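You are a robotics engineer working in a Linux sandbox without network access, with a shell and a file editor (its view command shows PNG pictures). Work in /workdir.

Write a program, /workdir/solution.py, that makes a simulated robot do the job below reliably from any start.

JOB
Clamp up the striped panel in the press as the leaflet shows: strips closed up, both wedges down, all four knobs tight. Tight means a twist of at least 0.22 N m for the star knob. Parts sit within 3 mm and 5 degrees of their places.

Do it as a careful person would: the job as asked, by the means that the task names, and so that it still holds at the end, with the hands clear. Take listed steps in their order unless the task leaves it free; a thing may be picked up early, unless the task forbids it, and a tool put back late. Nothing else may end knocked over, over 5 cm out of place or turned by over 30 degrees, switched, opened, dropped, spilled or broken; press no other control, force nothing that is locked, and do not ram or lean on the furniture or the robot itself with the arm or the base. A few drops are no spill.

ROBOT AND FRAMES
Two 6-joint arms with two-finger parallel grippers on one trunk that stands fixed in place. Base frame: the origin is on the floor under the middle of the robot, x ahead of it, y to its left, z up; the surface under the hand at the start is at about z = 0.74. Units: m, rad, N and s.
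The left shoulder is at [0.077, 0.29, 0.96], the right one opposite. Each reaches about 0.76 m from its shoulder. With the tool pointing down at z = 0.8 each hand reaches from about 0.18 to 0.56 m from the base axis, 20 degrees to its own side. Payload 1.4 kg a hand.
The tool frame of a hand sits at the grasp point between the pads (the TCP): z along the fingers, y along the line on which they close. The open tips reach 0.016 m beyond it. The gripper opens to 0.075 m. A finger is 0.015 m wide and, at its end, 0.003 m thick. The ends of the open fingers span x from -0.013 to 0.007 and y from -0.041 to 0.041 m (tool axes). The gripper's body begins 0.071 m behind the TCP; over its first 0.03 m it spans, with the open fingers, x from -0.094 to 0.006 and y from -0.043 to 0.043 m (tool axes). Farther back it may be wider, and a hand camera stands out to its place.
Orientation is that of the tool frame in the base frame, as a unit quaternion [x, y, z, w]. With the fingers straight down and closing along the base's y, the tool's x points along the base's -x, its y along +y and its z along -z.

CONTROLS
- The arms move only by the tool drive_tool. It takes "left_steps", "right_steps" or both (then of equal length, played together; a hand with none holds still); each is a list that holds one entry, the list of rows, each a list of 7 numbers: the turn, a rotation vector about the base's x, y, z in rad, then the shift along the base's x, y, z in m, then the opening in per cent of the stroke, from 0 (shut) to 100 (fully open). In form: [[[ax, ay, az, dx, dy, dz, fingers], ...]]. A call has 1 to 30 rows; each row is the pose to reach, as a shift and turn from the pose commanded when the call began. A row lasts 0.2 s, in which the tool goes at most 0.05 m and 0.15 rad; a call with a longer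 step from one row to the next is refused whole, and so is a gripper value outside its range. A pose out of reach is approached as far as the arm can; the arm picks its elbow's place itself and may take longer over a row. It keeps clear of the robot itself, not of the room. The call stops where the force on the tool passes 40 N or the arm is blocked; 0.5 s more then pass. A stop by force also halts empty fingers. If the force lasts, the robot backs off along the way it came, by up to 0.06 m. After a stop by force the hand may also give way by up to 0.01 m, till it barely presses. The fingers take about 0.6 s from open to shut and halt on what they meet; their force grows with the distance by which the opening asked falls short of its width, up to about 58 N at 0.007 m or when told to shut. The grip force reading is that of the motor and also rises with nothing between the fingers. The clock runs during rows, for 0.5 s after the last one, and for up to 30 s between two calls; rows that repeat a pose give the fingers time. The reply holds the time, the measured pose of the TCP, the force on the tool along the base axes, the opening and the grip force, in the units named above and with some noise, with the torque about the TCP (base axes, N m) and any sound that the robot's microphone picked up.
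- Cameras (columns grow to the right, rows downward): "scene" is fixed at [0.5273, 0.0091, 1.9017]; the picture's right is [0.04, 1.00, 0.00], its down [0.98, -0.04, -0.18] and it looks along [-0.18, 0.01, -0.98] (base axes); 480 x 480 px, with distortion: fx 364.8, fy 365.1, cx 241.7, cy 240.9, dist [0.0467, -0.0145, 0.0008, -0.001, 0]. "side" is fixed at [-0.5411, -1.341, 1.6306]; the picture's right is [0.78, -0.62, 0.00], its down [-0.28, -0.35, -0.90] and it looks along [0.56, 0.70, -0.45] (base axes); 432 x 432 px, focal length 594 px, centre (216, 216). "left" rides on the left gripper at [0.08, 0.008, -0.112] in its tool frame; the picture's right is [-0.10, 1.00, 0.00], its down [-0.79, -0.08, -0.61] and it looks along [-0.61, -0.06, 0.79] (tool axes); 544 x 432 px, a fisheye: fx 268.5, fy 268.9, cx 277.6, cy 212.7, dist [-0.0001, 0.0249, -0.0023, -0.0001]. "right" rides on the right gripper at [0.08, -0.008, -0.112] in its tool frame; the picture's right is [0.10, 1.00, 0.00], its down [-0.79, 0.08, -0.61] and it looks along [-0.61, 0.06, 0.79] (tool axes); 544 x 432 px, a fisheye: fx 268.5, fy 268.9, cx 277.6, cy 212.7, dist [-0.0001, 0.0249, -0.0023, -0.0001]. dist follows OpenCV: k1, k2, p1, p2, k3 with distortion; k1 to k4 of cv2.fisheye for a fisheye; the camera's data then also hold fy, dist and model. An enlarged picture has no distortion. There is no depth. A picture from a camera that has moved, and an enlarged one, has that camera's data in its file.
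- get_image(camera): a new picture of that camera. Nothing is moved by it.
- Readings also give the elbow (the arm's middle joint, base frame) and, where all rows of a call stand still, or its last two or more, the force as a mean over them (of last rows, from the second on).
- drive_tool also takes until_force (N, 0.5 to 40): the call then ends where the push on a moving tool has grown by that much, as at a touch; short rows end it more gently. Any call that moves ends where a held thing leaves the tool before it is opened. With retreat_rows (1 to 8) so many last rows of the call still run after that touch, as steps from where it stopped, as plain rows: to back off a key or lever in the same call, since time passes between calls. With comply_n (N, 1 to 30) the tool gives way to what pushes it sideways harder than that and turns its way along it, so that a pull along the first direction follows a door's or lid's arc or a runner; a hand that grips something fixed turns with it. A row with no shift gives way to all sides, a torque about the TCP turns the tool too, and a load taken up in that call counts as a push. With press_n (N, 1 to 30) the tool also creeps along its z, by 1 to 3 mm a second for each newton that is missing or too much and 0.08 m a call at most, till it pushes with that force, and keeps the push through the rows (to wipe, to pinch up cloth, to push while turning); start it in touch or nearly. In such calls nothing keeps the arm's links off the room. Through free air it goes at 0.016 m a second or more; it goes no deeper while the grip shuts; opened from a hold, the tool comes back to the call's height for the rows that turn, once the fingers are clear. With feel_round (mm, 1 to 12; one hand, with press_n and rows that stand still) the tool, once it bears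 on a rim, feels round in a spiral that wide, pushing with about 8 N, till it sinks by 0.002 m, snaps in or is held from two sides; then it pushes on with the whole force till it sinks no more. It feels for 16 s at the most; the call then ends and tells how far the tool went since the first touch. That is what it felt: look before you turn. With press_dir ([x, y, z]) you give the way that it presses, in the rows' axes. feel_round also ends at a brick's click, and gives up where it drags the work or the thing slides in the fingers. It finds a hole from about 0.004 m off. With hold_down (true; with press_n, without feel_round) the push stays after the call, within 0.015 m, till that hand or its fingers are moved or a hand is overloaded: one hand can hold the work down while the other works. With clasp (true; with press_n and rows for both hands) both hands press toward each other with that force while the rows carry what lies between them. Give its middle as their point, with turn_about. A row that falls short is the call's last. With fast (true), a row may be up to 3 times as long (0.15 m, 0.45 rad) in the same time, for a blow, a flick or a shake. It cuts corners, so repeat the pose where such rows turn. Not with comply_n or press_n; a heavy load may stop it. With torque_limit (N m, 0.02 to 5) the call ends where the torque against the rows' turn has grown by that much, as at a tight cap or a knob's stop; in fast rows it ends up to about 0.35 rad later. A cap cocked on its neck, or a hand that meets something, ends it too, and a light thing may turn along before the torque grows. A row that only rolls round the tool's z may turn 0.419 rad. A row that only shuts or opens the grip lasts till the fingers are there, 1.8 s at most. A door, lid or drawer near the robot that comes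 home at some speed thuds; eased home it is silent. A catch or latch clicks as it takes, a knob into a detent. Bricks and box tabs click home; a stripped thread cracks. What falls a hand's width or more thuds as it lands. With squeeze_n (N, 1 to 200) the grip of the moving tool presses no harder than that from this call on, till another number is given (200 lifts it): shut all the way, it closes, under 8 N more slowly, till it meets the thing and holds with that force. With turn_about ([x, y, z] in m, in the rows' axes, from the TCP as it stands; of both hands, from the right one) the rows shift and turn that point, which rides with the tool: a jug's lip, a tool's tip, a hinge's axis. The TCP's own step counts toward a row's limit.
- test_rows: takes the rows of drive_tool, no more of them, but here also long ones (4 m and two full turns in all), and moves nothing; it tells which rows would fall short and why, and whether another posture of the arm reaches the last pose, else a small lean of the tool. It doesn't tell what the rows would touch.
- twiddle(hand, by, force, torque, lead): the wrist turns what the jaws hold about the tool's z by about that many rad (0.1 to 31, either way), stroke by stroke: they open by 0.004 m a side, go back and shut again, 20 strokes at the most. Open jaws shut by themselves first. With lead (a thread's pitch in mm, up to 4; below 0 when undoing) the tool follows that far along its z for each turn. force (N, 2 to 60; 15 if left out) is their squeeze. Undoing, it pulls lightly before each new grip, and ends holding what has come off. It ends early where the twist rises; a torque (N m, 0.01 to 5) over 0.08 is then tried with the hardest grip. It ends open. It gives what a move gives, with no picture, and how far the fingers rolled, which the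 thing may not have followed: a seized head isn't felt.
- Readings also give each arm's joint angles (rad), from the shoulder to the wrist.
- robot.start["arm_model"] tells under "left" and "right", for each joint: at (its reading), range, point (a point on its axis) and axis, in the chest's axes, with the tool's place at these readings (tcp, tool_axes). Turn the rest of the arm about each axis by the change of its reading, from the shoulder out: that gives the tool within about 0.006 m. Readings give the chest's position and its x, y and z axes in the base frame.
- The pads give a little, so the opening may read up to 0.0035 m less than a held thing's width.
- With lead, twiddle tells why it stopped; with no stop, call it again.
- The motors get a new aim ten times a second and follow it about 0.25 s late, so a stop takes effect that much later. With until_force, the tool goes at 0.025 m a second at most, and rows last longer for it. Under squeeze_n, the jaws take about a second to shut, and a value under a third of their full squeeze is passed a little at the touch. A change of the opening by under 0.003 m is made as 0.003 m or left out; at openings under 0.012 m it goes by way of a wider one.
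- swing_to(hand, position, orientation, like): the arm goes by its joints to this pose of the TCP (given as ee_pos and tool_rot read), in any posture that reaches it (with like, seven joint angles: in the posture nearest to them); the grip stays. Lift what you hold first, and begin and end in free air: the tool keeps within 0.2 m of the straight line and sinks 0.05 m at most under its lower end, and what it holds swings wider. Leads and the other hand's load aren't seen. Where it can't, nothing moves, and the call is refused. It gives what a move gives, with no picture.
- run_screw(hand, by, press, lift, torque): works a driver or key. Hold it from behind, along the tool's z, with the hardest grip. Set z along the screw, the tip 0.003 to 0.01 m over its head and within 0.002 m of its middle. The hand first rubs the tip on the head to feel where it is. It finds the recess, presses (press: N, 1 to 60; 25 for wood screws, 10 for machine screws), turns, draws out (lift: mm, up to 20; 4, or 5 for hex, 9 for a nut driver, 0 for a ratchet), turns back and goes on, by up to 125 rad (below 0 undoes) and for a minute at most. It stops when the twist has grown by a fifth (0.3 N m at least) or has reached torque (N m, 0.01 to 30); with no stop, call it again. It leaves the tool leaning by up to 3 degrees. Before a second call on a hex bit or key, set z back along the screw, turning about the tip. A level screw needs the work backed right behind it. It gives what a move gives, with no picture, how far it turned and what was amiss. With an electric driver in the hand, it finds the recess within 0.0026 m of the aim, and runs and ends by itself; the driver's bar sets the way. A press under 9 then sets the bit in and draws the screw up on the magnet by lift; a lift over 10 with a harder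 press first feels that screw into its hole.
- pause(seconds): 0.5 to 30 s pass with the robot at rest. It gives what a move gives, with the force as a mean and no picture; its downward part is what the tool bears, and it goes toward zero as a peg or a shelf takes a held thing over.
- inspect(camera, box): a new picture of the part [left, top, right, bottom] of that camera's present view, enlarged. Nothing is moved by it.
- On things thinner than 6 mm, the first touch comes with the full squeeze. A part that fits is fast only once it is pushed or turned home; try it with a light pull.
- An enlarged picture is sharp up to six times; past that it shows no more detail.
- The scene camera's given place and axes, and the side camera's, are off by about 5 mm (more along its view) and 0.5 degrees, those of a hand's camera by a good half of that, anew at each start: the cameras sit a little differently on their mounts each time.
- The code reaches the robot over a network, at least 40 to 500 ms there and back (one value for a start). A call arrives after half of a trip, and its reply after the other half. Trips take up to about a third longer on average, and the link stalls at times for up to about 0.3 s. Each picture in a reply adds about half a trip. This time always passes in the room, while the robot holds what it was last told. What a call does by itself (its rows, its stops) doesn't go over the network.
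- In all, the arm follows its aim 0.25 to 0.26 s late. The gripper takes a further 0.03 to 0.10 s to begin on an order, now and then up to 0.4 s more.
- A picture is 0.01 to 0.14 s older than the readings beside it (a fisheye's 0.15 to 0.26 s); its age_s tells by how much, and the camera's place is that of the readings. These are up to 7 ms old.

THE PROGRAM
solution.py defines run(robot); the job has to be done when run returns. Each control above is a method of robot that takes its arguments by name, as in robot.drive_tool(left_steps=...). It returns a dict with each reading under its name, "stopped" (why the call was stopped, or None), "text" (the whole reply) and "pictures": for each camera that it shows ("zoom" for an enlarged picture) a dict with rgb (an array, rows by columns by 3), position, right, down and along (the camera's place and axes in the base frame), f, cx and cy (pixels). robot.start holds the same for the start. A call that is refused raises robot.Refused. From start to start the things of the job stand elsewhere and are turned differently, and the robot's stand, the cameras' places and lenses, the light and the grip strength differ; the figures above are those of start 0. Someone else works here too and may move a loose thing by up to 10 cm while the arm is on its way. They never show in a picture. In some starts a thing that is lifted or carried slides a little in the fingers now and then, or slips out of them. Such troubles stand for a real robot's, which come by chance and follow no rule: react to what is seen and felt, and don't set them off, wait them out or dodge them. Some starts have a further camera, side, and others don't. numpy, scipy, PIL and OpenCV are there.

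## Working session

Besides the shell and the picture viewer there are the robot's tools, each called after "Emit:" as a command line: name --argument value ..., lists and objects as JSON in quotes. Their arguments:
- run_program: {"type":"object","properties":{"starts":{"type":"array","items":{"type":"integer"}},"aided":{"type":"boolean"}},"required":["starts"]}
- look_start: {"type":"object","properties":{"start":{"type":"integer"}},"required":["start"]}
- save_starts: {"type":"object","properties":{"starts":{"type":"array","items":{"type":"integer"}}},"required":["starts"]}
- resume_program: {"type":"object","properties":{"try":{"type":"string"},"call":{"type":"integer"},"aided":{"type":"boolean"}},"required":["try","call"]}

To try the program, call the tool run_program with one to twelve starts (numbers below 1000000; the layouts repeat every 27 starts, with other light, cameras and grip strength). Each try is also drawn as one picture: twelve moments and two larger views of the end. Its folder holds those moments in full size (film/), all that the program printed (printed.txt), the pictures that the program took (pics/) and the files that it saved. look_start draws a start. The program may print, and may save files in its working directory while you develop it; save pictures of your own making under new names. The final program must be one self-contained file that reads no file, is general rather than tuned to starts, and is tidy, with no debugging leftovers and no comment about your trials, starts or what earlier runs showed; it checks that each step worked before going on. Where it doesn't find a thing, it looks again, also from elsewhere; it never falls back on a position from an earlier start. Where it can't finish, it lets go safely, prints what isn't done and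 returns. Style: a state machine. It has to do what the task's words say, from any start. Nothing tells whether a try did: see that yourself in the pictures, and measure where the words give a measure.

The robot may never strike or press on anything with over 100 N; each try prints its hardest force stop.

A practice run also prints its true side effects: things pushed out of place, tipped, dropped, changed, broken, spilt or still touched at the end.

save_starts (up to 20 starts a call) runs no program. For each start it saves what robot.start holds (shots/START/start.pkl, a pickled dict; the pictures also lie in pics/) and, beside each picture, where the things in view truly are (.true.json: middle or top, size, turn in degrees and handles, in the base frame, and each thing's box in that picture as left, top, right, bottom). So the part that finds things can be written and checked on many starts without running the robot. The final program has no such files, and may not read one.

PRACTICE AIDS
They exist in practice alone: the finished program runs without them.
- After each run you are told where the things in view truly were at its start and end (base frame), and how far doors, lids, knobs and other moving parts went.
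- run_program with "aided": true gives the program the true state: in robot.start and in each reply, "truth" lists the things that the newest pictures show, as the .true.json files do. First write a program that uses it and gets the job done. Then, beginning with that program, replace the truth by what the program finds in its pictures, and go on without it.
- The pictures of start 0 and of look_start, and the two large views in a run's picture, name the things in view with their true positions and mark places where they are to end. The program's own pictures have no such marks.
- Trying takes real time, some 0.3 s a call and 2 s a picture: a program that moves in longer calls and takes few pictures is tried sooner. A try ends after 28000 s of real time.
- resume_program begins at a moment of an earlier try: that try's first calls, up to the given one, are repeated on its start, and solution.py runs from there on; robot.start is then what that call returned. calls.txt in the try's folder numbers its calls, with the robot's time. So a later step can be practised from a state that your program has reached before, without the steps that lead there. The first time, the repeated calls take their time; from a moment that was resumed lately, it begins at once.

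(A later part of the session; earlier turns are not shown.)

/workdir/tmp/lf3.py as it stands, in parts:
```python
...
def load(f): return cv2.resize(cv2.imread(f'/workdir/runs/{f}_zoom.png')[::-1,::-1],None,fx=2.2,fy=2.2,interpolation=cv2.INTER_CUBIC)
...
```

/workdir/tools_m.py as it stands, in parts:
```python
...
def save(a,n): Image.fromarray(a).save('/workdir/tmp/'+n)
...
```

```bash
cd /workdir; ls runs/067_start448 | head; ls runs/067_start448/pics | wc -l; ls runs/067_start448/pics | tail -70 | grep png | tr '\n' ' '; echo; wc -l runs/067_start448/calls.txt; tail -130 runs/067_start448/calls.txt | cut -c1-150
```

```text
calls.txt
film
film.png
pics
printed.txt
solution.py
518
659_zoom.png 660_zoom.png 661_scene.png 662_zoom.png 663_zoom.png 664_zoom.png 665_zoom.png 666_zoom.png 667_zoom.png 668_zoom.png 669_zoom.png 673_right.png 676_right.png 677_zoom.png 681_scene.png 682_zoom.png 683_zoom.png 684_zoom.png 685_zoom.png 686_zoom.png 687_zoom.png 688_zoom.png 689_zoom.png 690_scene.png 691_zoom.png 692_zoom.png 693_zoom.png 694_zoom.png 695_zoom.png 696_zoom.png 697_zoom.png 698_zoom.png 702_right.png 706_right.png 707_zoom.png 
659 runs/067_start448/calls.txt
530 974.6 s inspect
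531 999.7 s drive_tool
532 1001.0 s drive_tool
533 1002.1 s pause
534 1002.3 s get_image
535 1017.8 s drive_tool
536 1018.9 s pause
537 1019.1 s get_image
538 1019.3 s inspect
539 1034.4 s drive_tool
540 1035.3 s drive_tool
541 1036.2 s swing_to
542 1036.4 s get_image
543 1036.7 s inspect
544 1036.9 s inspect
545 1037.2 s inspect
546 1037.4 s inspect
547 1037.7 s inspect
548 1037.9 s inspect
549 1038.2 s inspect
550 1038.4 s inspect
551 1056.7 s get_image
552 1057.0 s inspect
553 1057.2 s inspect
554 1057.5 s inspect
555 1057.7 s inspect
556 1058.0 s inspect
557 1058.2 s inspect
558 1058.5 s inspect
559 1058.8 s inspect
560 1083.6 s drive_tool
561 1084.9 s drive_tool
562 1086.1 s pause
563 1086.2 s get_image
564 1102.3 s drive_tool
565 1103.5 s pause
566 1103.6 s get_image
567 1104.1 s inspect
568 1119.0 s drive_tool
569 1120.1 s drive_tool
570 1121.0 s swing_to
571 1121.1 s get_image
572 1121.4 s inspect
573 1121.7 s inspect
574 1121.9 s inspect
575 1122.2 s inspect
576 1122.4 s inspect
577 1122.7 s inspect
578 1122.9 s inspect
579 1123.2 s inspect
580 1141.4 s get_image
581 1141.6 s inspect
582 1141.9 s inspect
583 1142.1 s inspect
584 1142.4 s inspect
585 1142.6 s inspect
586 1142.9 s inspect
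587 1143.2 s inspect
588 1143.4 s inspect
589 1168.5 s drive_tool
590 1169.8 s drive_tool
591 1171.0 s pause
592 1172.2 s pause
593 1172.4 s get_image
594 1188.6 s drive_tool
595 1189.8 s pause
596 1189.9 s get_image
597 1190.2 s inspect
598 1206.2 s drive_tool
599 1207.1 s drive_tool
600 1208.0 s swing_to
601 1208.2 s get_image
602 1208.4 s inspect
603 1208.7 s inspect
604 1208.9 s inspect
605 1209.2 s inspect
606 1209.5 s inspect
607 1209.7 s inspect
608 1210.0 s inspect
609 1210.2 s inspect
610 1229.9 s get_image
611 1230.2 s inspect
612 1230.4 s inspect
613 1230.7 s inspect
614 1231.0 s inspect
615 1231.2 s inspect
616 1231.5 s inspect
617 1231.7 s inspect
618 1232.0 s inspect
619 1257.2 s drive_tool
620 1258.5 s drive_tool
621 1259.7 s pause
622 1259.9 s get_image
623 1275.8 s drive_tool
624 1276.9 s pause
625 1277.1 s get_image
626 1277.4 s inspect
627 1292.3 s drive_tool
628 1293.4 s drive_tool
629 1294.2 s swing_to
630 1294.4 s get_image
631 1294.7 s inspect
632 1295.0 s inspect
633 1295.2 s inspect
634 1295.5 s inspect
635 1295.7 s inspect
636 1296.0 s inspect
637 1296.3 s inspect
638 1296.5 s inspect
639 1314.4 s get_image
640 1314.6 s inspect
641 1314.9 s inspect
642 1315.2 s inspect
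643 1315.4 s inspect
644 1315.7 s inspect
645 1315.9 s inspect
646 1316.2 s inspect
647 1316.4 s inspect
648 1342.1 s drive_tool
649 1343.3 s drive_tool
650 1344.5 s pause
651 1344.7 s get_image
652 1361.4 s drive_tool
653 1362.5 s pause
654 1363.7 s pause
655 1363.9 s get_image
656 1364.1 s inspect
657 1377.9 s drive_tool
658 1379.0 s drive_tool
659 1379.9 s swing_to
```

```bash
cd /workdir; sed -n 225,262p src/a_base.py; cat tmp/main_dev.py; cat > tmp/mont.py <<'E'
import sys,glob,os
from PIL import Image, ImageDraw
d,a,b=sys.argv[1],int(sys.argv[2]),int(sys.argv[3])
fs=[f for f in sorted(glob.glob(f'runs/{d}/pics/*.png')) if a<=int(os.path.basename(f).split('_')[0])<=b and ('left' in f or 'right' in f)]
fs=fs[:20]
W,H=400,318
im=Image.new('RGB',(W*4,H*((len(fs)+3)//4)))
for k,f in enumerate(fs):
    p=Image.open(f).convert('RGB').crop((110,60,450,330)).resize((W,H))
    ImageDraw.Draw(p).text((4,4),os.path.basename(f),fill=(255,255,0))
    im.paste(p,(k%4*W,k//4*H))
im.save('tmp/mont.png'); print(len(fs),[os.path.basename(f) for f in fs])
E
ls runs/067_start448/pics | grep -E "right.png|left.png" | tr '\n' ' '
```

```text
    if tongues:
        boxes.append(box(-STRIP_HALF, STRIP_HALF, -width / 2 - TONGUE, width / 2 + TONGUE, 0.006, 0.012))
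    return Shape(boxes)


def bar_shape():
    holes = [loop_samples(ring(e * STUD_X, 0, 0.02001, 0.005, 14)) for e in (-1, 1)]
    return Shape([box(-0.136, 0.136, -0.013, 0.013, 0, 0.020)], holes)


def wedge_shape():
    """The upright face looks along +x, the sloping one along -x."""
    body = box(-0.0135, 0.0135, -0.015, 0.015, 0, 0.045)
    body[[0, 2], 0] = -0.0065
    return Shape([body], step=0.002)


def knob_shape():
    """A lobe points along x."""
    a = np.arange(42) * np.pi / 21
    r = 0.0175 + 0.0013 * np.cos(6 * a)
    stars = [np.c_[r * np.cos(a), r * np.sin(a), np.full(len(a), z)] for z in (0.0105, 0.0203)]
    return Shape(curves=[loop_samples(ring(0, 0, 0.02201, r, n)) for r, n in ((0.00624, 24), (0.0043, 20))],
                 rims=[loop_samples(c) for c in stars + [ring(0, 0, 0.02201, 0.0161, 30), ring(0, 0, 0, 0.010, 32)]],
                 studs=[(0, 0, 0.010, 0, 0.0105)], solids=[post(0, 0, 0.0165, 0.0105, 0.0219)])


def leaflet_shape():
    """The sheet's foot lies along y; it leans back toward +x on its stand."""
    sheet = np.array([[0, -0.209, 0.004], [0, 0.209, 0.004], [0.15, 0.209, 0.268], [0.15, -0.209, 0.268]])
    return Shape(curves=[line_samples(a, b, 0.006) for a, b in zip(sheet, np.roll(sheet, 1, 0))],
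                 solids=[np.r_[sheet, box(0, 0.193, -0.209, 0.209, 0, 0.001)]])


SHAPES = {"press": press_shape(), "leaflet": leaflet_shape(), "wide ash": strip_shape(0.036), "narrow ash": strip_shape(0.026),
          "wide walnut": strip_shape(0.028, True), "narrow walnut": strip_shape(0.020, True),
          "bar": bar_shape(), "wedge": wedge_shape(), "knob": knob_shape()}

import sys; sys.path.insert(0,'/workdir/frozen'); import core; sys.path.insert(0,'/workdir')
from dev import *
def run(robot):
    f='/workdir/tmp/resume.txt'; DEV.halt=open('/workdir/tmp/halt.txt').read().split(); DEV.report=['DRIVE_WEDGES','SET_BAR','CHECK']
    with suppress(Halt):
        if os.path.exists(f):
            path,*state=open(f).read().split(); os.remove(f); job=restore(robot,path); job.troubles=[]
            job.run(State[state[0]] if state else next(iter(job.steps_left())))
        else: Job(Counted(robot)).run()
000_left.png 000_right.png 020_left.png 030_right.png 034_right.png 038_right.png 046_left.png 051_left.png 056_left.png 063_left.png 068_left.png 074_left.png 083_right.png 090_right.png 094_right.png 098_right.png 106_left.png 113_left.png 117_left.png 122_left.png 129_right.png 135_right.png 138_right.png 142_right.png 148_right.png 153_right.png 158_right.png 162_right.png 168_right.png 172_right.png 175_right.png 181_right.png 186_right.png 192_right.png 196_right.png 201_right.png 204_right.png 210_left.png 216_left.png 221_left.png 227_left.png 235_right.png 240_right.png 245_right.png 252_left.png 259_left.png 263_left.png 270_left.png 276_right.png 282_right.png 286_right.png 291_right.png 294_right.png 300_left.png 324_left.png 328_left.png 334_left.png 338_left.png 344_left.png 351_right.png 357_right.png 361_right.png 365_right.png 369_right.png 372_right.png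 375_right.png 381_right.png 387_right.png 391_right.png 398_right.png 402_right.png 408_right.png 412_right.png 416_right.png 420_right.png 425_right.png 430_right.png 436_right.png 449_right.png 479_right.png 502_right.png 529_right.png 555_right.png 582_right.png 585_right.png 612_right.png 615_right.png 643_right.png 646_right.png 673_right.png 676_right.png 702_right.png 706_right.png 
```

```bash
cd /workdir; python tmp/mont.py 067_start448 420 590
```

```text
11 ['420_right.png', '425_right.png', '430_right.png', '436_right.png', '449_right.png', '479_right.png', '502_right.png', '529_right.png', '555_right.png', '582_right.png', '585_right.png']
```

View /workdir/tmp/mont.png

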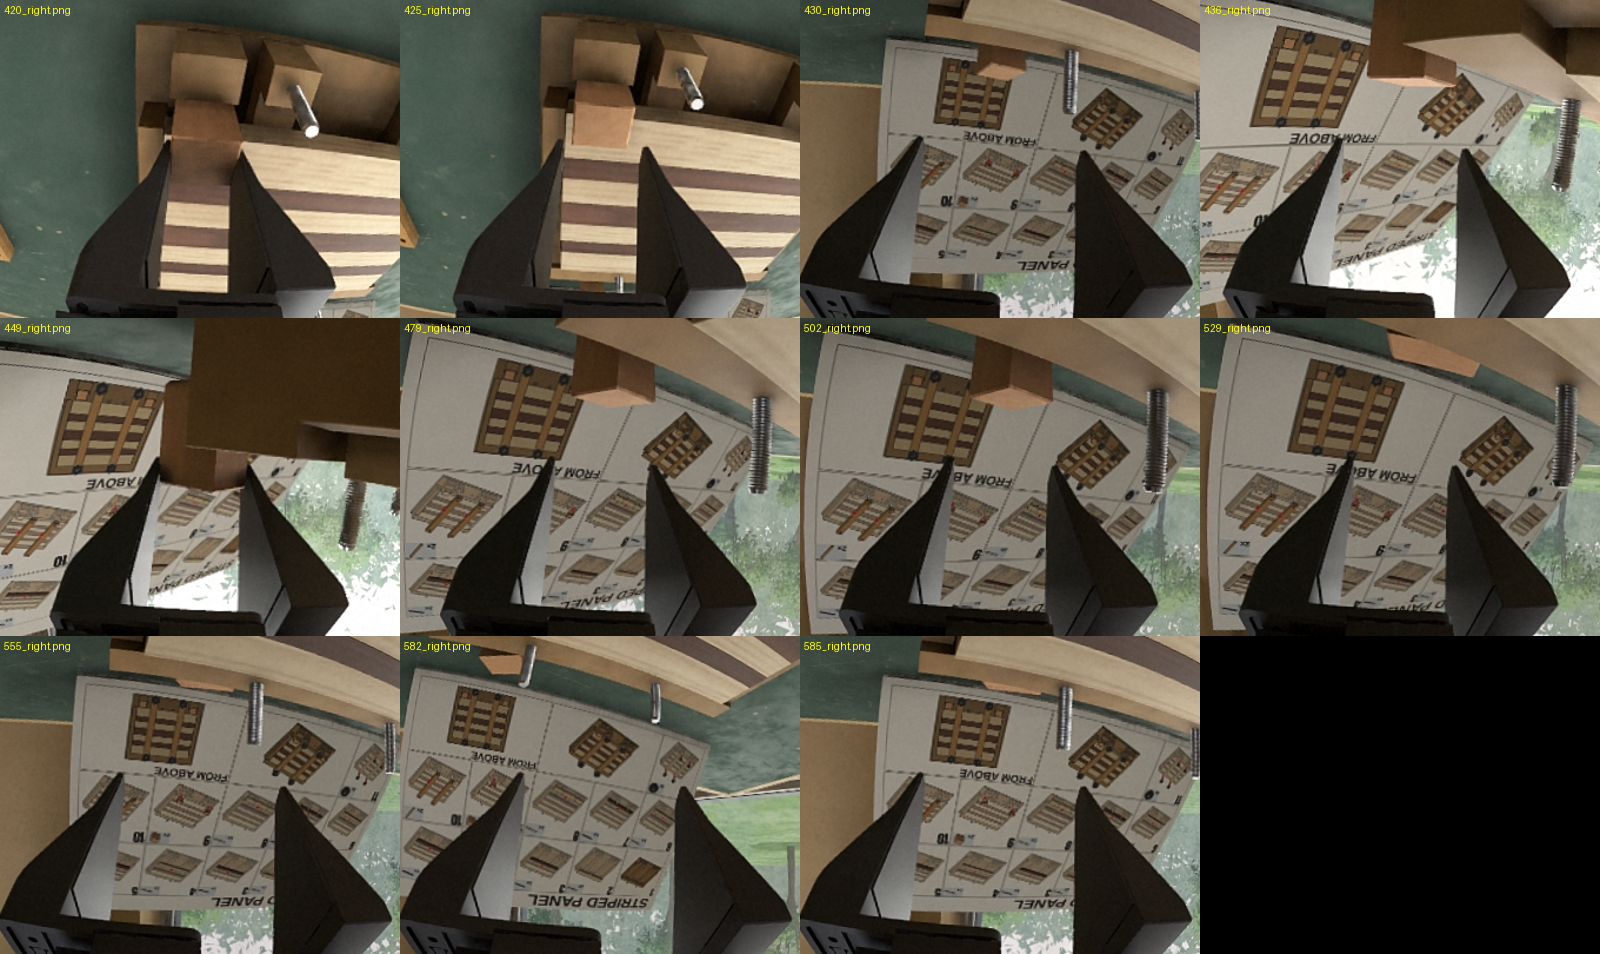

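```bash
cd /workdir; ./freeze.sh; ls shots | sort -n | tr '\n' ' '; python - <<'E'
import json,glob
for s in range(27):
    f=glob.glob(f'/workdir/shots/{s}/pics/*scene.true.json')
    if not f: print(s,'none'); continue
    t=json.load(open(f[0]))
    if s==0: print(t if isinstance(t,dict) and 0 else str(t)[:600])
E
sed -n 185,222p src/a_base.py
```

```text
0 1 2 3 4 5 6 7 8 9 10 11 12 13 14 15 16 17 18 19 20 21 22 23 24 25 26 27 28 29 30 31 32 33 34 35 36 37 38 39 {'time_s': 0.0, 'things': [{'name': 'wide ash strip', 'centre': [0.506, 0.343, 0.749], 'size': [0.24, 0.036, 0.018], 'yaw': 11.0, 'tilt': 0, 'foot_top_z': [0.74, 0.758], 'box': [336, 256, 371, 336]}, {'name': 'narrow walnut strip', 'centre': [0.342, 0.349, 0.749], 'size': [0.24, 0.028, 0.018], 'yaw': -162.0, 'tilt': 0, 'foot_top_z': [0.74, 0.758], 'box': [332, 207, 368, 280]}, {'name': 'narrow ash strip', 'centre': [0.47, -0.206, 0.749], 'size': [0.24, 0.026, 0.018], 'yaw': -1.0, 'tilt': 0, 'foot_top_z': [0.74, 0.758], 'box': [170, 254, 180, 333]}, {'name': 'wide walnut strip', 'centre': [0.39
            t = -height / slope
            covered[near] |= np.where(slope < 0, t, 0).max(1).clip(0) < np.where(slope > 0, t, 1).min(1).clip(None, 1)
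        return covered


def gap_between(shape, other, pose, beyond):
    """About how near another shape, at that pose in this one's frame, comes to it."""
    middle = pose(other.middle)
    if np.linalg.norm(middle - np.clip(middle, shape.low, shape.high)) > other.radius + beyond:
        return beyond
    return min(shape.gap(pose(other.skin), beyond), other.gap(pose.inv(shape.skin), beyond))


# The press's frame: origin on the bench amid the studs, x toward the fence.
RUNNER_TOP, PANEL_TOP, BAR_TOP, STUD_TOP = 0.032, 0.050, 0.070, 0.084
FENCE_X, RAIL_END_X, RAIL_Y = 0.1085, -0.084, 0.1212
STUD_X, STUD_Y, SLOT_Y = 0.1213, 0.0551, 0.1002
STRIP_HALF, STRIP_HEIGHT, TONGUE = 0.120, 0.018, 0.004


def press_shape():
    boxes = [box(-0.1362, 0.1360, -0.1422, 0.1422, 0, 0.012), box(FENCE_X, 0.1345, -0.1362, 0.1362, 0.012, 0.047)]
    curves, studs = [], []
    for s in (-1, 1):
        block = box(-0.1343, -0.1030, s * 0.0821, s * 0.1182, 0.012, 0.0472)
        block[[5, 7], 0] = -0.1085
        boxes += [block,
                  box(RAIL_END_X, FENCE_X, s * RAIL_Y, s * 0.1362, 0.012, 0.041),
                  box(-0.1103, FENCE_X, s * STUD_Y - 0.013, s * STUD_Y + 0.013, 0.012, RUNNER_TOP),
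                  box(-0.1343, -0.1103, s * STUD_Y - 0.013, s * STUD_Y + 0.013, 0.012, 0.047)]
        for e in (-1, 1):
            studs.append((e * STUD_X, s * STUD_Y, 0.004, 0.047, STUD_TOP - 0.001))
            curves += [loop_samples(ring(e * STUD_X, s * STUD_Y, STUD_TOP, 0.003, 8)),
                       loop_samples(ring(e * 0.0902, s * 0.0221, 0.01201, 0.0038, 8))]
    return Shape(boxes, curves, studs)


def strip_shape(width, tongues=False):
```

Emit:
run_program --starts '[448,450]' --aided true

```text
start 448: the program ran to its end; ended at 3346 s after 1953 calls; force stops 0; side effects: none; picture: runs/068_start448/film.png
truly, at the start (base frame, m): wide ash strip middle [0.534, 0.246, 0.749], turned 1.0 degrees; narrow walnut strip middle [0.635, 0.323, 0.749], turned 177.0 degrees; narrow ash strip middle [0.561, -0.282, 0.749], turned -3.0 degrees; wide walnut strip middle [0.507, -0.338, 0.749], turned 1.0 degrees; narrow ash strip middle [0.508, 0.189, 0.749], turned -3.0 degrees; narrow walnut strip middle [0.623, 0.115, 0.749], turned -175.0 degrees; wide ash strip middle [0.48, 0.398, 0.749], turned 180.0 degrees; press wedge middle [0.75, -0.149, 0.763], turned 171.0 degrees; oak clamping bar middle [0.578, -0.397, 0.75], turned -91.0 degrees; press wedge middle [0.395, -0.141, 0.763], turned 83.0 degrees; oak clamping bar middle [0.551, -0.461, 0.75], turned -93.0 degrees; star knob middle [0.705, -0.594, 0.751], turned 164.0 degrees; star knob middle [0.36, -0.244, 0.751], turned 104.0 degrees; star knob middle [0.45, -0.591, 0.751], turned 45.0 degrees; star knob middle [0.619, -0.553, 0.751], turned -5.0 degrees; model divider middle [0.445, -0.673, 0.8], turned -90.0 degrees
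truly, at the end (base frame, m): wide ash strip middle [0.655, -0.07, 0.781], turned -90.0 degrees; narrow walnut strip middle [0.627, -0.07, 0.781], turned 90.0 degrees; narrow ash strip middle [0.604, -0.07, 0.781], turned 90.0 degrees; wide walnut strip middle [0.577, -0.07, 0.781], turned 90.0 degrees; narrow ash strip middle [0.55, -0.069, 0.781], turned -90.0 degrees; narrow walnut strip middle [0.527, -0.069, 0.781], turned 90.0 degrees; wide ash strip middle [0.499, -0.069, 0.781], turned 90.0 degrees; press wedge middle [0.468, 0.031, 0.782], turned -90.0 degrees; oak clamping bar middle [0.565, -0.014, 0.8], turned -90.0 degrees; press wedge middle [0.468, -0.169, 0.782], turned -90.0 degrees; oak clamping bar middle [0.566, -0.125, 0.8], turned -90.0 degrees; star knob middle [0.444, -0.015, 0.821], turned 147.0 degrees; star knob middle [0.686, -0.015, 0.821], turned 102.0 degrees; star knob middle [0.444, -0.125, 0.821], turned 5.0 degrees; star knob middle [0.686, -0.125, 0.821], turned -36.0 degrees
recovering: the left arm stopped: stopped in row 4 (left hand): the held thing left the tool; the commanded pose is now the measured one
recovering: the narrow walnut does not sit right
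recovering: no way to bring a wedge to its place
not done: out of place is a wedge

start 450: the program ran to its end; ended at 2940 s after 1518 calls; force stops 0; side effects: none; picture: runs/068_start450/film.png
truly, at the start (base frame, m): wide ash strip middle [0.425, 0.396, 0.749], turned 0.0 degrees; narrow walnut strip middle [0.533, 0.476, 0.749], turned -161.0 degrees; narrow ash strip middle [0.431, -0.095, 0.749], turned -3.0 degrees; wide walnut strip middle [0.419, -0.163, 0.749], turned 3.0 degrees; narrow ash strip middle [0.466, 0.331, 0.749], turned 8.0 degrees; narrow walnut strip middle [0.438, 0.266, 0.749], turned -2.0 degrees; wide ash strip middle [0.422, 0.5, 0.749], turned -168.0 degrees; press wedge middle [0.624, 0.105, 0.763], turned -133.0 degrees; oak clamping bar middle [0.253, -0.091, 0.75], turned 1.0 degrees; press wedge middle [0.738, -0.155, 0.763], turned 47.0 degrees; oak clamping bar middle [0.545, -0.409, 0.75], turned -96.0 degrees; star knob middle [0.335, -0.443, 0.751], turned 43.0 degrees; star knob middle [0.414, -0.331, 0.751], turned 69.0 degrees; star knob middle [0.644, -0.093, 0.751], turned 82.0 degrees; star knob middle [0.626, -0.154, 0.751], turned -6.0 degrees; model divider middle [0.345, -0.523, 0.8], turned -90.0 degrees
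truly, at the end (base frame, m): wide ash strip middle [0.555, 0.081, 0.781], turned -90.0 degrees; narrow walnut strip middle [0.427, 0.08, 0.781], turned 90.0 degrees; narrow ash strip middle [0.45, 0.08, 0.781], turned -90.0 degrees; wide walnut strip middle [0.477, 0.08, 0.781], turned 90.0 degrees; narrow ash strip middle [0.504, 0.079, 0.781], turned -90.0 degrees; narrow walnut strip middle [0.527, 0.08, 0.781], turned -90.0 degrees; wide ash strip middle [0.399, 0.08, 0.781], turned 90.0 degrees; press wedge middle [0.367, -0.02, 0.785], turned -90.0 degrees; oak clamping bar middle [0.466, 0.025, 0.8], turned 90.0 degrees; press wedge middle [0.367, 0.18, 0.785], turned -90.0 degrees; oak clamping bar middle [0.465, 0.135, 0.8], turned -90.0 degrees; star knob middle [0.344, 0.025, 0.821], turned -88.0 degrees; star knob middle [0.586, 0.135, 0.821], turned 105.0 degrees; star knob middle [0.344, 0.135, 0.821], turned 134.0 degrees; star knob middle [0.586, 0.025, 0.821], turned -59.0 degrees; model divider middle [0.345, -0.523, 0.8], turned -90.0 degrees
recovering: a strip does not close up
recovering: a narrow walnut has been moved
recovering: a strip does not close up
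recovering: a narrow walnut has been moved
recovering: a strip does not close up
recovering: a strip does not close up
recovering: a narrow walnut has been moved
recovering: a strip does not close up
recovering: a narrow walnut has been moved
recovering: the right arm stopped: stopped in row 27 (right hand): the held thing left the tool; the commanded pose is now the measured one
done: strips closed up, wedges down, knobs tight at 0.59, 0.76, 0.55, 0.72 N m
```

```bash
cd /workdir; grep -vE "guess|^move|still|^CALL|^look|twist|grasp change" runs/068_start448/notes.txt | awk '/STATE CLOSE_STRIP/{c++} c>=6' | head -150 | cut -c1-220
```

```text
STATE CLOSE_STRIP 321 567.0
  pic 59
SITS narrow walnut [0.1, -0.1, -0.2, 3.4, 1.0, -45.6]
  pic 60
strip 5 short 6.4068 slack [8.46 6.68] [6.48 6.72 6.98 7.3  7.42]
  pic 61
strip 5 short 5.145 slack [6.55 5.66] [5.27 5.4  5.64 5.98 6.11]
  pic 62
strip 5 short 4.0967 slack [5.64 5.04] [4.48 4.59 4.82 5.15 5.26]
  pic 63
strip 5 short 5.3425 slack [5.67 5.04] [4.88 4.97 5.12 5.33 5.37]
STATE LAY_STRIP 343 605.8
  pic 64
GROOVE 1 0.15 97 [148.37 102.43  89.52 104.5  177.92] 0.1059 [0.48 0.39 0.74]
  ratio 0.5501
FETCH wide ash left lean 0.93  cost 0 2 [0.48 0.39 0.74] 0.0 direct
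  pic 65
pick wide ash seen off [-0.57  0.72  0.    0.    0.   -0.16] 0.84
gripped wide ash 0.0355 0.036 off [0.88 0.41 0.25]
  pic 66
  pic 67
  pic 68
SITS wide ash [0.0, -0.0, 0.0, -0.0, 0.0, -19.3]
STATE CLOSE_STRIP 366 649.0
  pic 69
SITS wide ash [0.3, 0.0, -0.0, -1.4, -0.9, -19.0]
  pic 70
strip 6 short 0.2052 slack [0.72 0.52] [0.46 0.34 0.37 0.44 0.52 0.6 ]
  pic 71
strip 6 short 0.6184 slack [0.59 0.7 ] [0.73 0.63 0.67 0.68 0.67 0.66]
STATE SET_WEDGE 381 679.2
  pic 72
SLOPE right 0.79 0.53 147 turned by 0 [ 0.4  -0.15  0.74]
FETCH wedge right lean 0.15  cost 0 0 [ 0.4  -0.15  0.74] 0.0 (array([ 0.42, -0.3 ,  0.74]), 0.0)
  pic 73
pick wedge seen off [-0.51  1.05  0.    0.    0.   -1.05] 0.84
gripped wedge 0.029 0.03 off [0.2  0.47 0.22]
  pic 74
  retry wedge 0.2396 0.0057
  pic 75
  pic 76
SLOPE right 0.81 0.46 147 turned by 0 [ 0.42 -0.3   0.74]
FETCH wedge right lean 0.15  cost 0 0 [ 0.42 -0.3   0.74] 0.0 direct
  pic 77
pick wedge seen off [-0.23  1.22  0.    0.    0.   -7.34] 0.88
gripped wedge 0.029 0.03 off [0.8  0.74 1.99]
  pic 78
  pic 79
  pic 80
  wedge miss [0.91 0.59 0.  ] [-1.25 -2.58 15.1   0.98]
  pic 81
  wedge miss [ 0.37 -1.17  0.  ] [-0.34  0.49  0.81  2.73]
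  pic 82
  wedge miss [-0.35  1.28  0.  ] [-0.46  0.69  1.5  -0.56]
  pic 83
  wedge miss [-1.25 -0.97 -0.  ] [ 0.76 -0.14 -1.08  0.18]
  pic 84
  wedge in [-101.19  -99.43   39.71]
  retry wedge 0.4024 0.0226
  pic 85
SITS wedge [-0.3, 0.6, 0.0, 3.6, -1.5, -0.1]
SITS wedge [-0.3, 0.6, 0.0, 3.6, -1.5, -0.1]
STATE SET_WEDGE 447 769.8
  any rest wedge 0.4471 0.1117
  pic 86
TROUBLE no way to bring a wedge to its place
STATE RECOVER 451 779.3
STATE SURVEY 454 787.4
SURVEY [('press', 0), ('leaflet', 0), ('bar', 1.9), ('bar', 1.9), ('knob', 1.7), ('knob', 1.6), ('knob', 1.6), ('wedge', 1.7), ('knob', 1.4), ('stranger', 0), ('stranger', 0)]
MISSING [] 
STATE SET_WEDGE 468 798.3
  any rest wedge 0.5357 0.1781
  retry wedge 0.5357 0.1781
  pic 87
FETCH wedge right lean 1.11 rough cost 5.858 0 [ 0.76 -0.15  0.74] 0.0 (array([0.47, 0.15, 0.74]), 0.0)
  pic 88
pick wedge seen off [-0.43  0.53  0.    0.    0.    0.55] 0.54
gripped wedge 0.0389 0.0403 off [3.94 1.49 1.72]
  retry wedge 0.4203 0.1328
  pic 89
  retry wedge 0.3302 0.0147
  pic 90
  pic 91
SLOPE left 0.94 0.41 147 turned by 0 [0.47 0.15 0.74]
FETCH wedge left lean 0.15  cost 2.7602 2.9311 [0.47 0.15 0.74] 0.0 direct
  pic 92
pick wedge seen off [-0.16  0.08  0.   -0.   -0.   -1.15] 0.97
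gripped wedge 0.029 0.03 off [ 0.25  0.78 -0.11]
  pic 93
  pic 94
  pic 95
  wedge miss [ 1.33 -0.24 -0.  ] [0.13 2.17 5.42 0.76]
  pic 96
  wedge miss [-2.38 -0.59 -0.  ] [ 2.98 -0.15 -3.99  0.92]
  pic 97
  wedge miss [-0.35  1.15 -0.  ] [ 2.91 -2.15 -4.38 -1.78]
  pic 98
  wedge in [-99.79 100.58  38.17]
  pic 99
SITS wedge [-0.2, 0.1, 0.0, 5.7, -1.4, -0.3]
SITS wedge [-0.2, 0.1, 0.0, 5.7, -1.4, -0.3]
STATE DRIVE_WEDGES 551 939.9
TRUTH  st[90,0,41] st[62,0,41] st[39,0,41] st[12,0,41] st[-15,1,41] st[-38,1,41] st[-66,1,41] we[-97,100,42] we[-97,-99,42]
STATE SET_BAR 552 939.9
TRUTH  st[90,0,41] st[62,0,41] st[39,0,41] st[12,0,41] st[-15,1,41] st[-38,1,41] st[-66,1,41] we[-97,100,42] we[-97,-99,42]
FETCH bar right lean 0.15  cost 0 1.0331 [ 0.56 -0.47  0.74] 0.0 direct
  pic 100
pick bar seen off [-0.69 -0.09  0.    0.    0.   -1.68] 0.9
gripped bar 0.0258 0.026 off [ 1.12 -0.04  0.96]
  pic 101
  pic 102
  sunk 9.1099 [0.  0.1 0. ]
  pic 103
  seen 9.1174
  pic 104
SITS bar [-0.6, 0.8, 0.3, -5.0, -2.7, -2.4]
STATE SET_BAR 579 980.2
TRUTH  ba[1,-56,60] st[90,0,41] st[62,0,41] st[39,0,41] st[12,0,41] st[-15,1,41] st[-38,1,41] st[-66,1,41] we[-97,100,42] we[-97,-99,42]
FETCH bar right lean 0.93  cost 0 0 [ 0.58 -0.4   0.74] 0.0 direct
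  pic 105
pick bar seen off [0.97 0.01 0.   0.   0.   1.76] 0.96
gripped bar 0.0256 0.026 off [-2.56 -0.41  0.02]
  pic 106
  pic 107
  sunk -2.7739 [-1.4 -0.2  3.8]
  pic 108
  sunk 5.5951 [-0.3 -0.4  0.3]
  pic 109
  seen 5.6362
  pic 110
SITS bar [-0.0, 0.2, -0.2, -14.0, 1.2, 1.5]
STATE START_KNOB 607 1018.3
FETCH knob right lean 0.93  cost 0 0.3655 [ 0.63 -0.56  0.74] 0.0 direct
  pic 111
pick knob seen off [0.03 1.23 0.   0.   0.   0.  ] 0.6
gripped knob 0.0338 0.035 off [-2.85  1.1   1.04]
  retry knob 0.8381 0.0792
  pic 112
  retry knob 0.6609 0.2265
  pic 113
  sunk 0.6459 [3.3 0.5 1.8]
  pic 114
  sunk 1.5792 [-0.9  0.4  0.7]
  pic 115
  sunk 1.5434 [0.8 0.2 2.4]
  pic 116
  sunk 2.3278 [-1.8 -0.8  2. ]
  pic 117
  sunk 4.7647 [-1.8  1.2  0.4]
  pic 118
```

```bash
cd /workdir; cat tmp/w4.py; grep -n "BENCH *[=,]" src/a_base.py | head -3; grep -vE "guess|^move|still|^CALL|^look|twist|grasp change" runs/068_start450/notes.txt | head -150 | cut -c1-200
```

```text
import glob,re,sys,numpy as np
rows=[]
for f in sorted(sum([glob.glob(f'runs/{r}_start*/notes.txt') for r in sys.argv[1:]],[])):
    L=open(f).read().splitlines()
    slack=None; w=[]; cur=None; truths=[]
    for l in L:
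        if l.startswith('strip 6 short'):
            slack=[float(x) for x in re.search(r'slack \[([^\]]*)\]',l).group(1).split()]
        if l.startswith('STATE SET_WEDGE'): cur=dict(ins=[],sits=0,miss=0,ys=[]); w.append(cur)
        if l.startswith('STATE DRIVE'): cur=None
        if cur is not None:
            if 'wedge miss' in l: cur['miss']+=1
            if 'wedge in' in l: cur['ins'].append([float(x) for x in re.search(r'\[([^\]]*)\]',l).group(1).split()])
            if l.startswith('SITS wedge'): cur['sits']+=1
        if l.startswith('TRUTH'):
            we=[[int(v) for v in m.split(',')] for m in re.findall(r'we\[([^\]]*)\]',l)]
            truths.append(sorted(we,key=lambda p:p[1]))
    w=[c for c in w if c['sits']]
    if len(w)!=2 or len(truths)<1 or len(truths[0])!=2: print(f,'skip',len(w),len(truths)); continue
    for i in range(2):
        exp=45.5+(slack[i]-0.5)/0.1556
        z=[t[i][2] if len(t)==2 else 0 for t in truths]
        print(f[5:17],'RL'[i],'slack %.1f'%slack[i],'exp %.0f'%exp,'z',z,'lost %.1f'%((exp-z[0])*0.1556),'straighten',w[i]['sits']-2,'miss',w[i]['miss'],'in',np.round(w[i]['ins'],1).tolist())
        rows.append((i,slack[i],z[0],w[i]['sits']-2))
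r=np.array(rows)
for i in (0,1):
  for s in (0,1,2):
    m=(r[:,0]==i)&(np.minimum(r[:,3],2)==s)
    if m.any(): print('side',i,'straighten',s,'n',m.sum(),'lost',np.mean(r[m,1]-0.5-(r[m,2]-45.5)*.1556).round(2),'sunk',(r[m,2]<=44).sum())
17:BENCH = 0.74
STATE SURVEY 0 0.0
SURVEY [('press', 0), ('leaflet', 0), ('narrow ash', 2.0), ('wide ash', 2.0), ('wide ash', 1.9), ('bar', 1.9), ('narrow walnut', 1.9), ('narrow walnut', 1.9), ('narrow ash', 1.9), ('wide walnut', 1.8)
MISSING [] 
STATE CALIBRATE 11 3.5
fingers 0.9686
  pic 1
  pic 2
  pic 3
STATE CALIBRATE 23 38.5
fingers 0.8476
  pic 4
  pic 5
STATE LAY_STRIP 35 64.9
  pic 6
GROOVE 1 0.15 99 [140.55 103.17  95.81 100.4  164.52] 12.838 [0.42 0.5  0.74]
  ratio 0.6201
  pic 7
GROOVE 1 0.15 110 [115.41 129.99 136.17 139.71 148.58] 0.4676 [0.42 0.4  0.74]
  ratio 0.9731
FETCH wide ash left lean 0.15  cost 0 0 [0.42 0.4  0.74] 0.0 direct
  pic 8
pick wide ash seen off [-0.82 -0.53  0.    0.    0.    2.52] 0.84
gripped wide ash 0.0356 0.036 off [ 0.83 -0.07  1.36]
  pic 9
  pic 10
  pic 11
SITS wide ash [-0.3, 1.2, -0.0, 0.0, -0.0, -3.0]
STATE CLOSE_STRIP 63 114.7
  pic 12
SITS wide ash [-0.5, -0.1, 0.2, 7.0, 1.2, -0.6]
  pic 13
strip 0 short 13.4755 slack [13.73 12.87] []
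  pic 14
strip 0 short 10.0361 slack [10.02 10.16] []
  pic 15
strip 0 short 10.0863 slack [10.28 10.27] []
STATE LAY_STRIP 79 138.9
FETCH narrow walnut left lean 0.15  cost 0 0 [0.43 0.27 0.74] 0.0 direct
  retry narrow walnut 0.3826 0.0143
  on edge? narrow walnut 0.8961 0.0665
   -> 0.8961 0.0665 0.0
   aslant -> 0.8961 0.0665 [-5.77 10.19  0.    0.    0.   -1.34]
  pic 16
pick narrow walnut seen off [-5.77 10.19  0.    0.    0.   -1.34] 0.48
gripped narrow walnut 0.027 0.028 off [ 0.57 -0.4   0.68]
  retry narrow walnut 0.8761 0.0664
  pic 17
  retry narrow walnut 0.7273 0.0273
  pic 18
  retry narrow walnut 0.6598 0.0441
  pic 19
SITS narrow walnut [0.2, 1.2, -0.0, -0.0, 0.0, 11.7]
STATE CLOSE_STRIP 98 169.9
  retry narrow walnut 0.2776 0.0452
  pic 20
SITS narrow walnut [-1.3, -0.2, 0.3, 10.9, 58.8, 19.5]
TROUBLE a strip does not close up
STATE RECOVER 102 177.5
STATE SURVEY 106 181.1
SURVEY [('press', 0), ('leaflet', 0), ('narrow ash', 2.0), ('wide ash', 2.0), ('bar', 1.9), ('narrow ash', 1.9), ('narrow walnut', 1.9), ('wide walnut', 1.8), ('bar', 1.5), ('knob', 1.7), ('knob', 1.6
MISSING [] 
STATE LAY_STRIP 119 190.1
FETCH narrow walnut left lean 0.15  cost 0 0 [0.43 0.08 0.77] 0.0 direct
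  retry narrow walnut 0.7522 0.095
  pic 21
pick narrow walnut seen off [ -4.68  -0.03  -2.01 -11.92  -3.31 -11.15] 0.42
TROUBLE a narrow walnut has been moved
STATE RECOVER 123 212.7
STATE SURVEY 126 215.2
SURVEY [('press', 0), ('leaflet', 0), ('narrow ash', 2.0), ('wide ash', 2.0), ('bar', 1.9), ('narrow ash', 1.9), ('narrow walnut', 1.9), ('wide walnut', 1.8), ('bar', 1.5), ('knob', 1.6), ('knob', 1.6
MISSING [] 
STATE LAY_STRIP 140 227.8
FETCH narrow walnut left lean 0.15  cost 0 0 [0.42 0.08 0.77] 0.0 direct
  retry narrow walnut 0.7902 0.037
  pic 22
pick narrow walnut seen off [ 0.51  1.26  3.   18.75  0.97 -4.27] 0.41
gripped narrow walnut 0.0273 0.028 off [ 1.21 -0.27  1.25]
  retry narrow walnut 0.7732 0.0617
  pic 23
  retry narrow walnut 0.7538 0.0738
  pic 24
  retry narrow walnut 0.6326 0.0268
  pic 25
SITS narrow walnut [0.2, 1.5, -0.0, -0.0, 0.0, 7.2]
STATE CLOSE_STRIP 159 270.3
  retry narrow walnut 0.3119 0.0485
  pic 26
SITS narrow walnut [-1.3, -0.2, 0.2, 9.6, 57.8, 12.8]
TROUBLE a strip does not close up
STATE RECOVER 162 276.6
STATE SURVEY 166 280.1
SURVEY [('press', 0), ('leaflet', 0), ('narrow ash', 2.0), ('wide ash', 2.0), ('bar', 1.9), ('narrow ash', 1.9), ('narrow walnut', 1.9), ('wide walnut', 1.8), ('bar', 1.5), ('knob', 1.7), ('knob', 1.6
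MISSING [] 
STATE LAY_STRIP 179 289.1
FETCH narrow walnut left lean 0.15  cost 0 0 [0.43 0.08 0.77] 0.0 direct
  retry narrow walnut 0.6976 0.0941
  pic 27
pick narrow walnut seen off [ -4.68  -0.17  -2.1  -10.79  -2.43  -9.57] 0.4
TROUBLE a narrow walnut has been moved
STATE RECOVER 183 311.7
STATE SURVEY 187 315.3
SURVEY [('press', 0), ('leaflet', 0), ('narrow ash', 2.0), ('wide ash', 2.0), ('bar', 1.9), ('narrow ash', 1.9), ('narrow walnut', 1.9), ('wide walnut', 1.8), ('bar', 1.5), ('knob', 1.7), ('knob', 1.6
MISSING [] 
STATE LAY_STRIP 201 328.1
FETCH narrow walnut left lean 0.15  cost 0 0 [0.42 0.08 0.77] 0.0 direct
  retry narrow walnut 0.6853 0.041
  pic 28
pick narrow walnut seen off [ 0.6   3.54  4.2  18.33 -3.02 -3.7 ] 0.41
gripped narrow walnut 0.0273 0.028 off [0.16 0.11 0.87]
  retry narrow walnut 0.7894 0.0714
  pic 29
  retry narrow walnut 0.7338 0.0884
  pic 30
  retry narrow walnut 0.6663 0.057
  pic 31
SITS narrow walnut [-0.0, 0.4, -0.0, -0.0, 0.0, 9.7]
STATE CLOSE_STRIP 219 369.4
  retry narrow walnut 0.3484 0.1491
  pic 32
SITS narrow walnut [-2.3, -0.2, 0.9, 12.0, 55.5, 13.6]
TROUBLE a strip does not close up
STATE RECOVER 222 375.8
STATE SURVEY 226 379.3
SURVEY [('press', 0), ('leaflet', 0), ('narrow ash', 2.0), ('wide ash', 2.0), ('bar', 1.9), ('narrow ash', 1.9), ('narrow walnut', 1.9), ('wide walnut', 1.8), ('bar', 1.5), ('knob', 1.6), ('knob', 1.6
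MISSING [] 
STATE LAY_STRIP 239 388.3
FETCH narrow walnut left lean 0.15  cost 0 0 [0.43 0.08 0.77] 0.0 direct
  retry narrow walnut 0.7154 0.0126
  pic 33
pick narrow walnut seen off [ -3.45   4.12   2.2    6.41   3.43 -10.61] 0.54
gripped narrow walnut 0.0273 0.028 off [-0.12 -1.43  1.52]
  retry narrow walnut 0.772 0.0513
  pic 34
  retry narrow walnut 0.7673 0.0396
  pic 35
  retry narrow walnut 0.709 0.0672
  pic 36
SITS narrow walnut [0.0, 0.5, -0.0, -0.0, 0.0, 15.6]
STATE CLOSE_STRIP 257 436.4
  retry narrow walnut 0.3117 0.1196
  pic 37
SITS narrow walnut [-2.0, -0.2, 0.8, 13.1, 57.5, 21.6]
TROUBLE a strip does not close up
STATE RECOVER 260 442.7
STATE SURVEY 264 446.3
SURVEY [('press', 0), ('leaflet', 0), ('narrow ash', 2.0), ('wide ash', 2.0), ('bar', 1.9), ('narrow walnut', 1.9), ('narrow ash', 1.9), ('wide walnut', 1.8), ('bar', 1.5), ('knob', 1.7), ('knob', 1.6
MISSING [] 
STATE LAY_STRIP 277 455.3
FETCH narrow walnut left lean 0.15  cost 0 0 [0.43 0.08 0.77] 0.0 direct
  retry narrow walnut 0.7327 0.1309
```

```bash
cd /workdir; cat > tmp/mm.py <<'E'
import sys
from PIL import Image, ImageDraw
d=sys.argv[1]; ns=[int(a) for a in sys.argv[2:]]
ims=[Image.open(f'runs/{d}/m{n:03d}.jpg').convert('RGB') for n in ns]
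H=600
ims=[im.resize((int(im.width*H/im.height),H)) for im in ims]
rows=[];cur=[];w=0
for im in ims:
    if w+im.width>1600 and cur: rows.append(cur);cur=[];w=0
    cur.append(im);w+=im.width
rows.append(cur)
out=Image.new('RGB',(max(sum(i.width for i in r) for r in rows),H*len(rows)))
k=0
for j,r in enumerate(rows):
    x=0
    for im in r:
        ImageDraw.Draw(im).text((4,4),str(ns[k]),fill=(255,255,0));k+=1
        out.paste(im,(x,j*H));x+=im.width
out.save('tmp/mm.png')
E
python tmp/mm.py 068_start450 16 17 18 20; cat src/c_fit.py
```

```text
# ---------------------------------------------------------------- matching shapes to pictures

FIXED = np.zeros((6, 0))
RANDOM = np.random.default_rng(1)


def lying(shift, turn):
    """The spread of a thing that may slide and turn on a level surface."""
    return np.diag([shift, shift, 0, 0, 0, turn])[:, [0, 1, 5]]


def loose(shift, turn):
    return np.diag(np.r_[np.broadcast_to(shift, 3), np.broadcast_to(turn, 3)])


class Item:
    """A shape in a match. The spread's columns are its one-sigma twists; a rider moves with the camera.

    A match tells how much of its edges is in view (seen), which share of that meets an edge in the
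    picture (agree), and that share for the edges that fix its least certain motion (firm).
    """

    def __init__(self, shape, pose, spread=FIXED, rides=False, measured=True, outline=False):
        self.shape, self.start, self.pose, self.spread = shape, pose, pose, spread
        self.rides, self.measured, self.outline = rides, measured, outline
        self.seen, self.agree, self.firm, self.found = 0, 0.0, 0.0, False

    @property
    def quality(self):
        return (self.agree + self.firm) / 2 if self.spread.size else self.agree


class Match:
    """Finds the camera's and the items' poses at which the items' edges meet those in the pictures."""

    def __init__(self, views, camera, spread, items):
        self.views, self.start, self.camera, self.spread, self.items = views, camera, camera, spread, items
        ends = np.cumsum([spread.shape[1]] + [item.spread.shape[1] for item in items])
        self.own = slice(0, ends[0])
        for item, a, b in zip(items, ends, ends[1:]):
            item.own = slice(a, b)
        self.z = np.zeros(ends[-1])
        self.cov = np.eye(ends[-1])
        self.score = self.agree = 0.0
        self._place(self.z)
        self._sample()

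    def _place(self, z):
        self.z = z
        self.camera = self.start.nudged(self.spread @ z[self.own])
        for item in self.items:
            item.pose = item.start.nudged(item.spread @ z[item.own])
            item.frame = self.start if item.rides else self.camera
            item.local = item.frame.inv @ item.pose

    def _sample(self):
        """Choose the edge points that are in view, each in the sharpest picture that shows it."""
        self.groups = []
        eyes = [item.local.inv for item in self.items]
        for item, eye in zip(self.items, eyes):
            if not item.measured:
                continue
            P, T = item.shape.edges(eye.p)
            C = item.local(P)
            which = np.full(len(P), -1)
            for k, view in sorted(enumerate(self.views), key=lambda e: e[1].focal[0]):
                which[view.shows(C)] = k
            keep = np.flatnonzero(which >= 0)
            for other, inward in zip(self.items, eyes):
                if len(keep) and not item.outline:
                    keep = keep[~other.shape.hides(inward(C[keep]), inward.p)]
            for k, view in enumerate(self.views):
                mine = keep[which[keep] == k]
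                if len(mine):
                    length = np.linalg.norm(view.pixels(item.local(P[mine] + 1e-3 * T[mine])) - view.pixels(C[mine]), axis=1)
                    self.groups.append((item, view, P[mine], T[mine], np.clip(length * 1.5, 0, 1)))

    def _project(self):
        """For each picture: the points' pixels, normals, weights, items and their motion per variable."""
        out = {}
        for item, view, P, T, weight in self.groups:
            C = item.local(P)
            uv, G = view.pixels(C), view.gradient(C)
            tangent = unit(np.einsum("nij,nj->ni", G, T @ item.local.R.T) + 1e-9)
            G = G @ item.frame.R.T
            J = np.zeros((len(P), 2, len(self.z)))
            lever = P @ item.pose.R.T
            J[..., item.own] = np.concatenate([G, np.cross(lever[:, None], G)], 2) @ item.spread
            if not item.rides:
                lever = lever + item.pose.p - self.camera.p
                J[..., self.own] = -np.concatenate([G, np.cross(lever[:, None], G)], 2) @ self.spread
            owner = np.full(len(P), self.items.index(item))
            out.setdefault(view, []).append((uv, np.c_[-tangent[:, 1], tangent[:, 0]], weight, owner, J))
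        return [(view, *(np.concatenate(x) for x in zip(*parts))) for view, parts in out.items()]

    def search(self, tries=3, crowd=1200):
        """Anneal a crowd of guesses on the edge maps, then refine the best distinct ones."""
        total = sum(len(group[2]) for group in self.groups)
        if total < 12:
            return self.refine()
        parts = []
        for view, uv, normal, weight, _, J in self._project():
            pick = RANDOM.random(len(uv)) < weight * 350 / total
            facing = np.round(np.arctan2(normal[pick, 1], normal[pick, 0]) * 8 / np.pi).astype(int) % 8
            parts.append((view, np.float32(uv[pick]), facing, np.float32(J[pick])))
        motion = np.concatenate([J.reshape(-1, len(self.z)) for *_, J in parts])
        _, size, axes = np.linalg.svd(motion / np.sqrt(max(len(motion), 1) / 2), full_matrices=False)
        axes, size = axes[size > 1.0], size[size > 1.0]
        if not len(size):
            return self.refine()
        parts = [(view, uv, facing, J @ np.float32(axes.T)) for view, uv, facing, J in parts]

        def cost(guesses, blur):
            misses = []
            for view, uv, facing, J in parts:
                at = (uv[..., None] + J @ np.float32(guesses.T) + 0.5).astype(np.int32)
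                x, y = np.clip(at[:, 0], 0, view.size[0] - 1), np.clip(at[:, 1], 0, view.size[1] - 1)
                misses.append(np.minimum(view.edge_maps[facing[:, None], y, x] / blur, 1))
            return np.concatenate(misses).mean(0) + 0.004 * (guesses ** 2).sum(1)

        guesses = RANDOM.normal(size=(2 * crowd, len(size))) * 1.2
        guesses[0] = 0
        for blur in np.geomspace(np.clip(size[0] * 0.6, 3, 14), 2.5, 6):
            best = guesses[np.argsort(cost(guesses, blur))[:crowd // 12]]
            step = np.minimum(blur * 0.45 / size, 0.6)
            guesses = np.r_[best, np.repeat(best, 11, 0) + RANDOM.normal(size=(11 * len(best), len(size))) * step]
        guesses = guesses[np.argsort(cost(guesses, 2.5))]
        results = []
        for _ in range(tries):
            if len(guesses):
                self._place(guesses[0] @ axes)
                self.refine((5, 3, 2))
                results.append((self.score, self.z))
                guesses = guesses[np.linalg.norm((guesses - guesses[0]) * size, axis=1) > 4]
        self._place(max(results, key=lambda r: r[0])[1])
        return self.refine((3, 2, 2))

    def brightness(self, C):
        """The pictures' brightness at points in the camera's frame, or NaN where they are hidden."""
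        points, shade = C.reshape(-1, 3), np.full(C.shape[:-1], np.nan).ravel()
        hidden = np.any([item.shape.hides(item.local.inv(points), item.local.inv.p) for item in self.items], 0)
        for view in self.views:
            uv, shown = np.float32(view.pixels(points)), view.shows(points) & ~hidden
            shade[shown] = cv2.remap(np.float32(view.rgb).mean(2), uv[:, :1], uv[:, 1:], cv2.INTER_LINEAR)[shown, 0]
        return shade.reshape(C.shape[:-1])

    def rivals(self, item, starts, spread):
        """Search for one item alone, from each of the starts."""
        others = [Item(other.shape, item.frame @ other.local, measured=False) for other in self.items if other is not item]
        return [Match(self.views, item.frame, FIXED, [Item(item.shape, start, spread)] + others).search(3, 720).items[0] for start in starts]

    def retry(self, item, starts, spread, margin=0.03):
        """Keep the rival of the item that fits better than it by the margin."""
        best = max(self.rivals(item, starts, spread), key=lambda rival: rival.quality * min(2 * rival.seen / item.seen, 1))
        if best.quality > item.quality + margin and best.agree > item.agree + margin and 2 * best.seen > item.seen:
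            item.start, self.z[item.own] = best.pose, 0
            self._place(self.z)
            self.refine()

    def refine(self, reaches=(5, 3, 2, 2)):
        """Robust least squares on the colour steps found across the edges."""
        self._sample()
        for item in self.items:
            item.seen, item.agree, item.firm = 0, 0.0, 0.0
        if not self.groups:
            return self
        for reach in reaches:
            rows = [(np.einsum("ni,nik->nk", normal, J), weight, owner, *view.edge_peaks(uv, normal, reach))
                    for view, uv, normal, weight, owner, J in self._project()]
            A, weight, owner, offset, strength = (np.concatenate(x) for x in zip(*rows))
            trust = np.minimum(strength / 10, 1) * (strength / np.maximum(strength[:, :1], 1e-6)) ** 0.5
            step = np.zeros(len(self.z))
            for width in np.geomspace(reach / 2, max(reach / 5, 0.5), 4):
                miss = offset - (A @ step)[:, None]
                pull = trust / (1 + (miss / width) ** 2) ** 2
                nearest = pull.argmax(1)[:, None]
                w = np.take_along_axis(pull, nearest, 1)[:, 0] * weight / max(width, 1.2) ** 2
                information = (A.T * w) @ A + np.eye(len(step))
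                step = np.linalg.solve(information, A.T @ (w * np.take_along_axis(offset, nearest, 1)[:, 0]) - self.z)
            self._place(self.z + step)
        hit = ((np.abs(offset - (A @ step)[:, None]) < 1.0) & (strength > 3)).any(1) * weight
        for k, item in enumerate(self.items):
            item.seen = weight[owner == k].sum()
            item.agree = hit[owner == k].sum() / max(item.seen, 1)
            mine = A[owner == k, item.own]
            if mine.size:
                whole, met = ((mine.T * w[owner == k]) @ mine + np.eye(mine.shape[1]) for w in (weight, hit))
                item.firm = np.linalg.eigvals(np.linalg.solve(whole, met)).real.min()
        self.cov = np.linalg.inv(information)
        self.agree = hit.sum() / max(weight.sum(), 1)
        self.score = self.agree - 0.002 * self.z @ self.z
        return self
```

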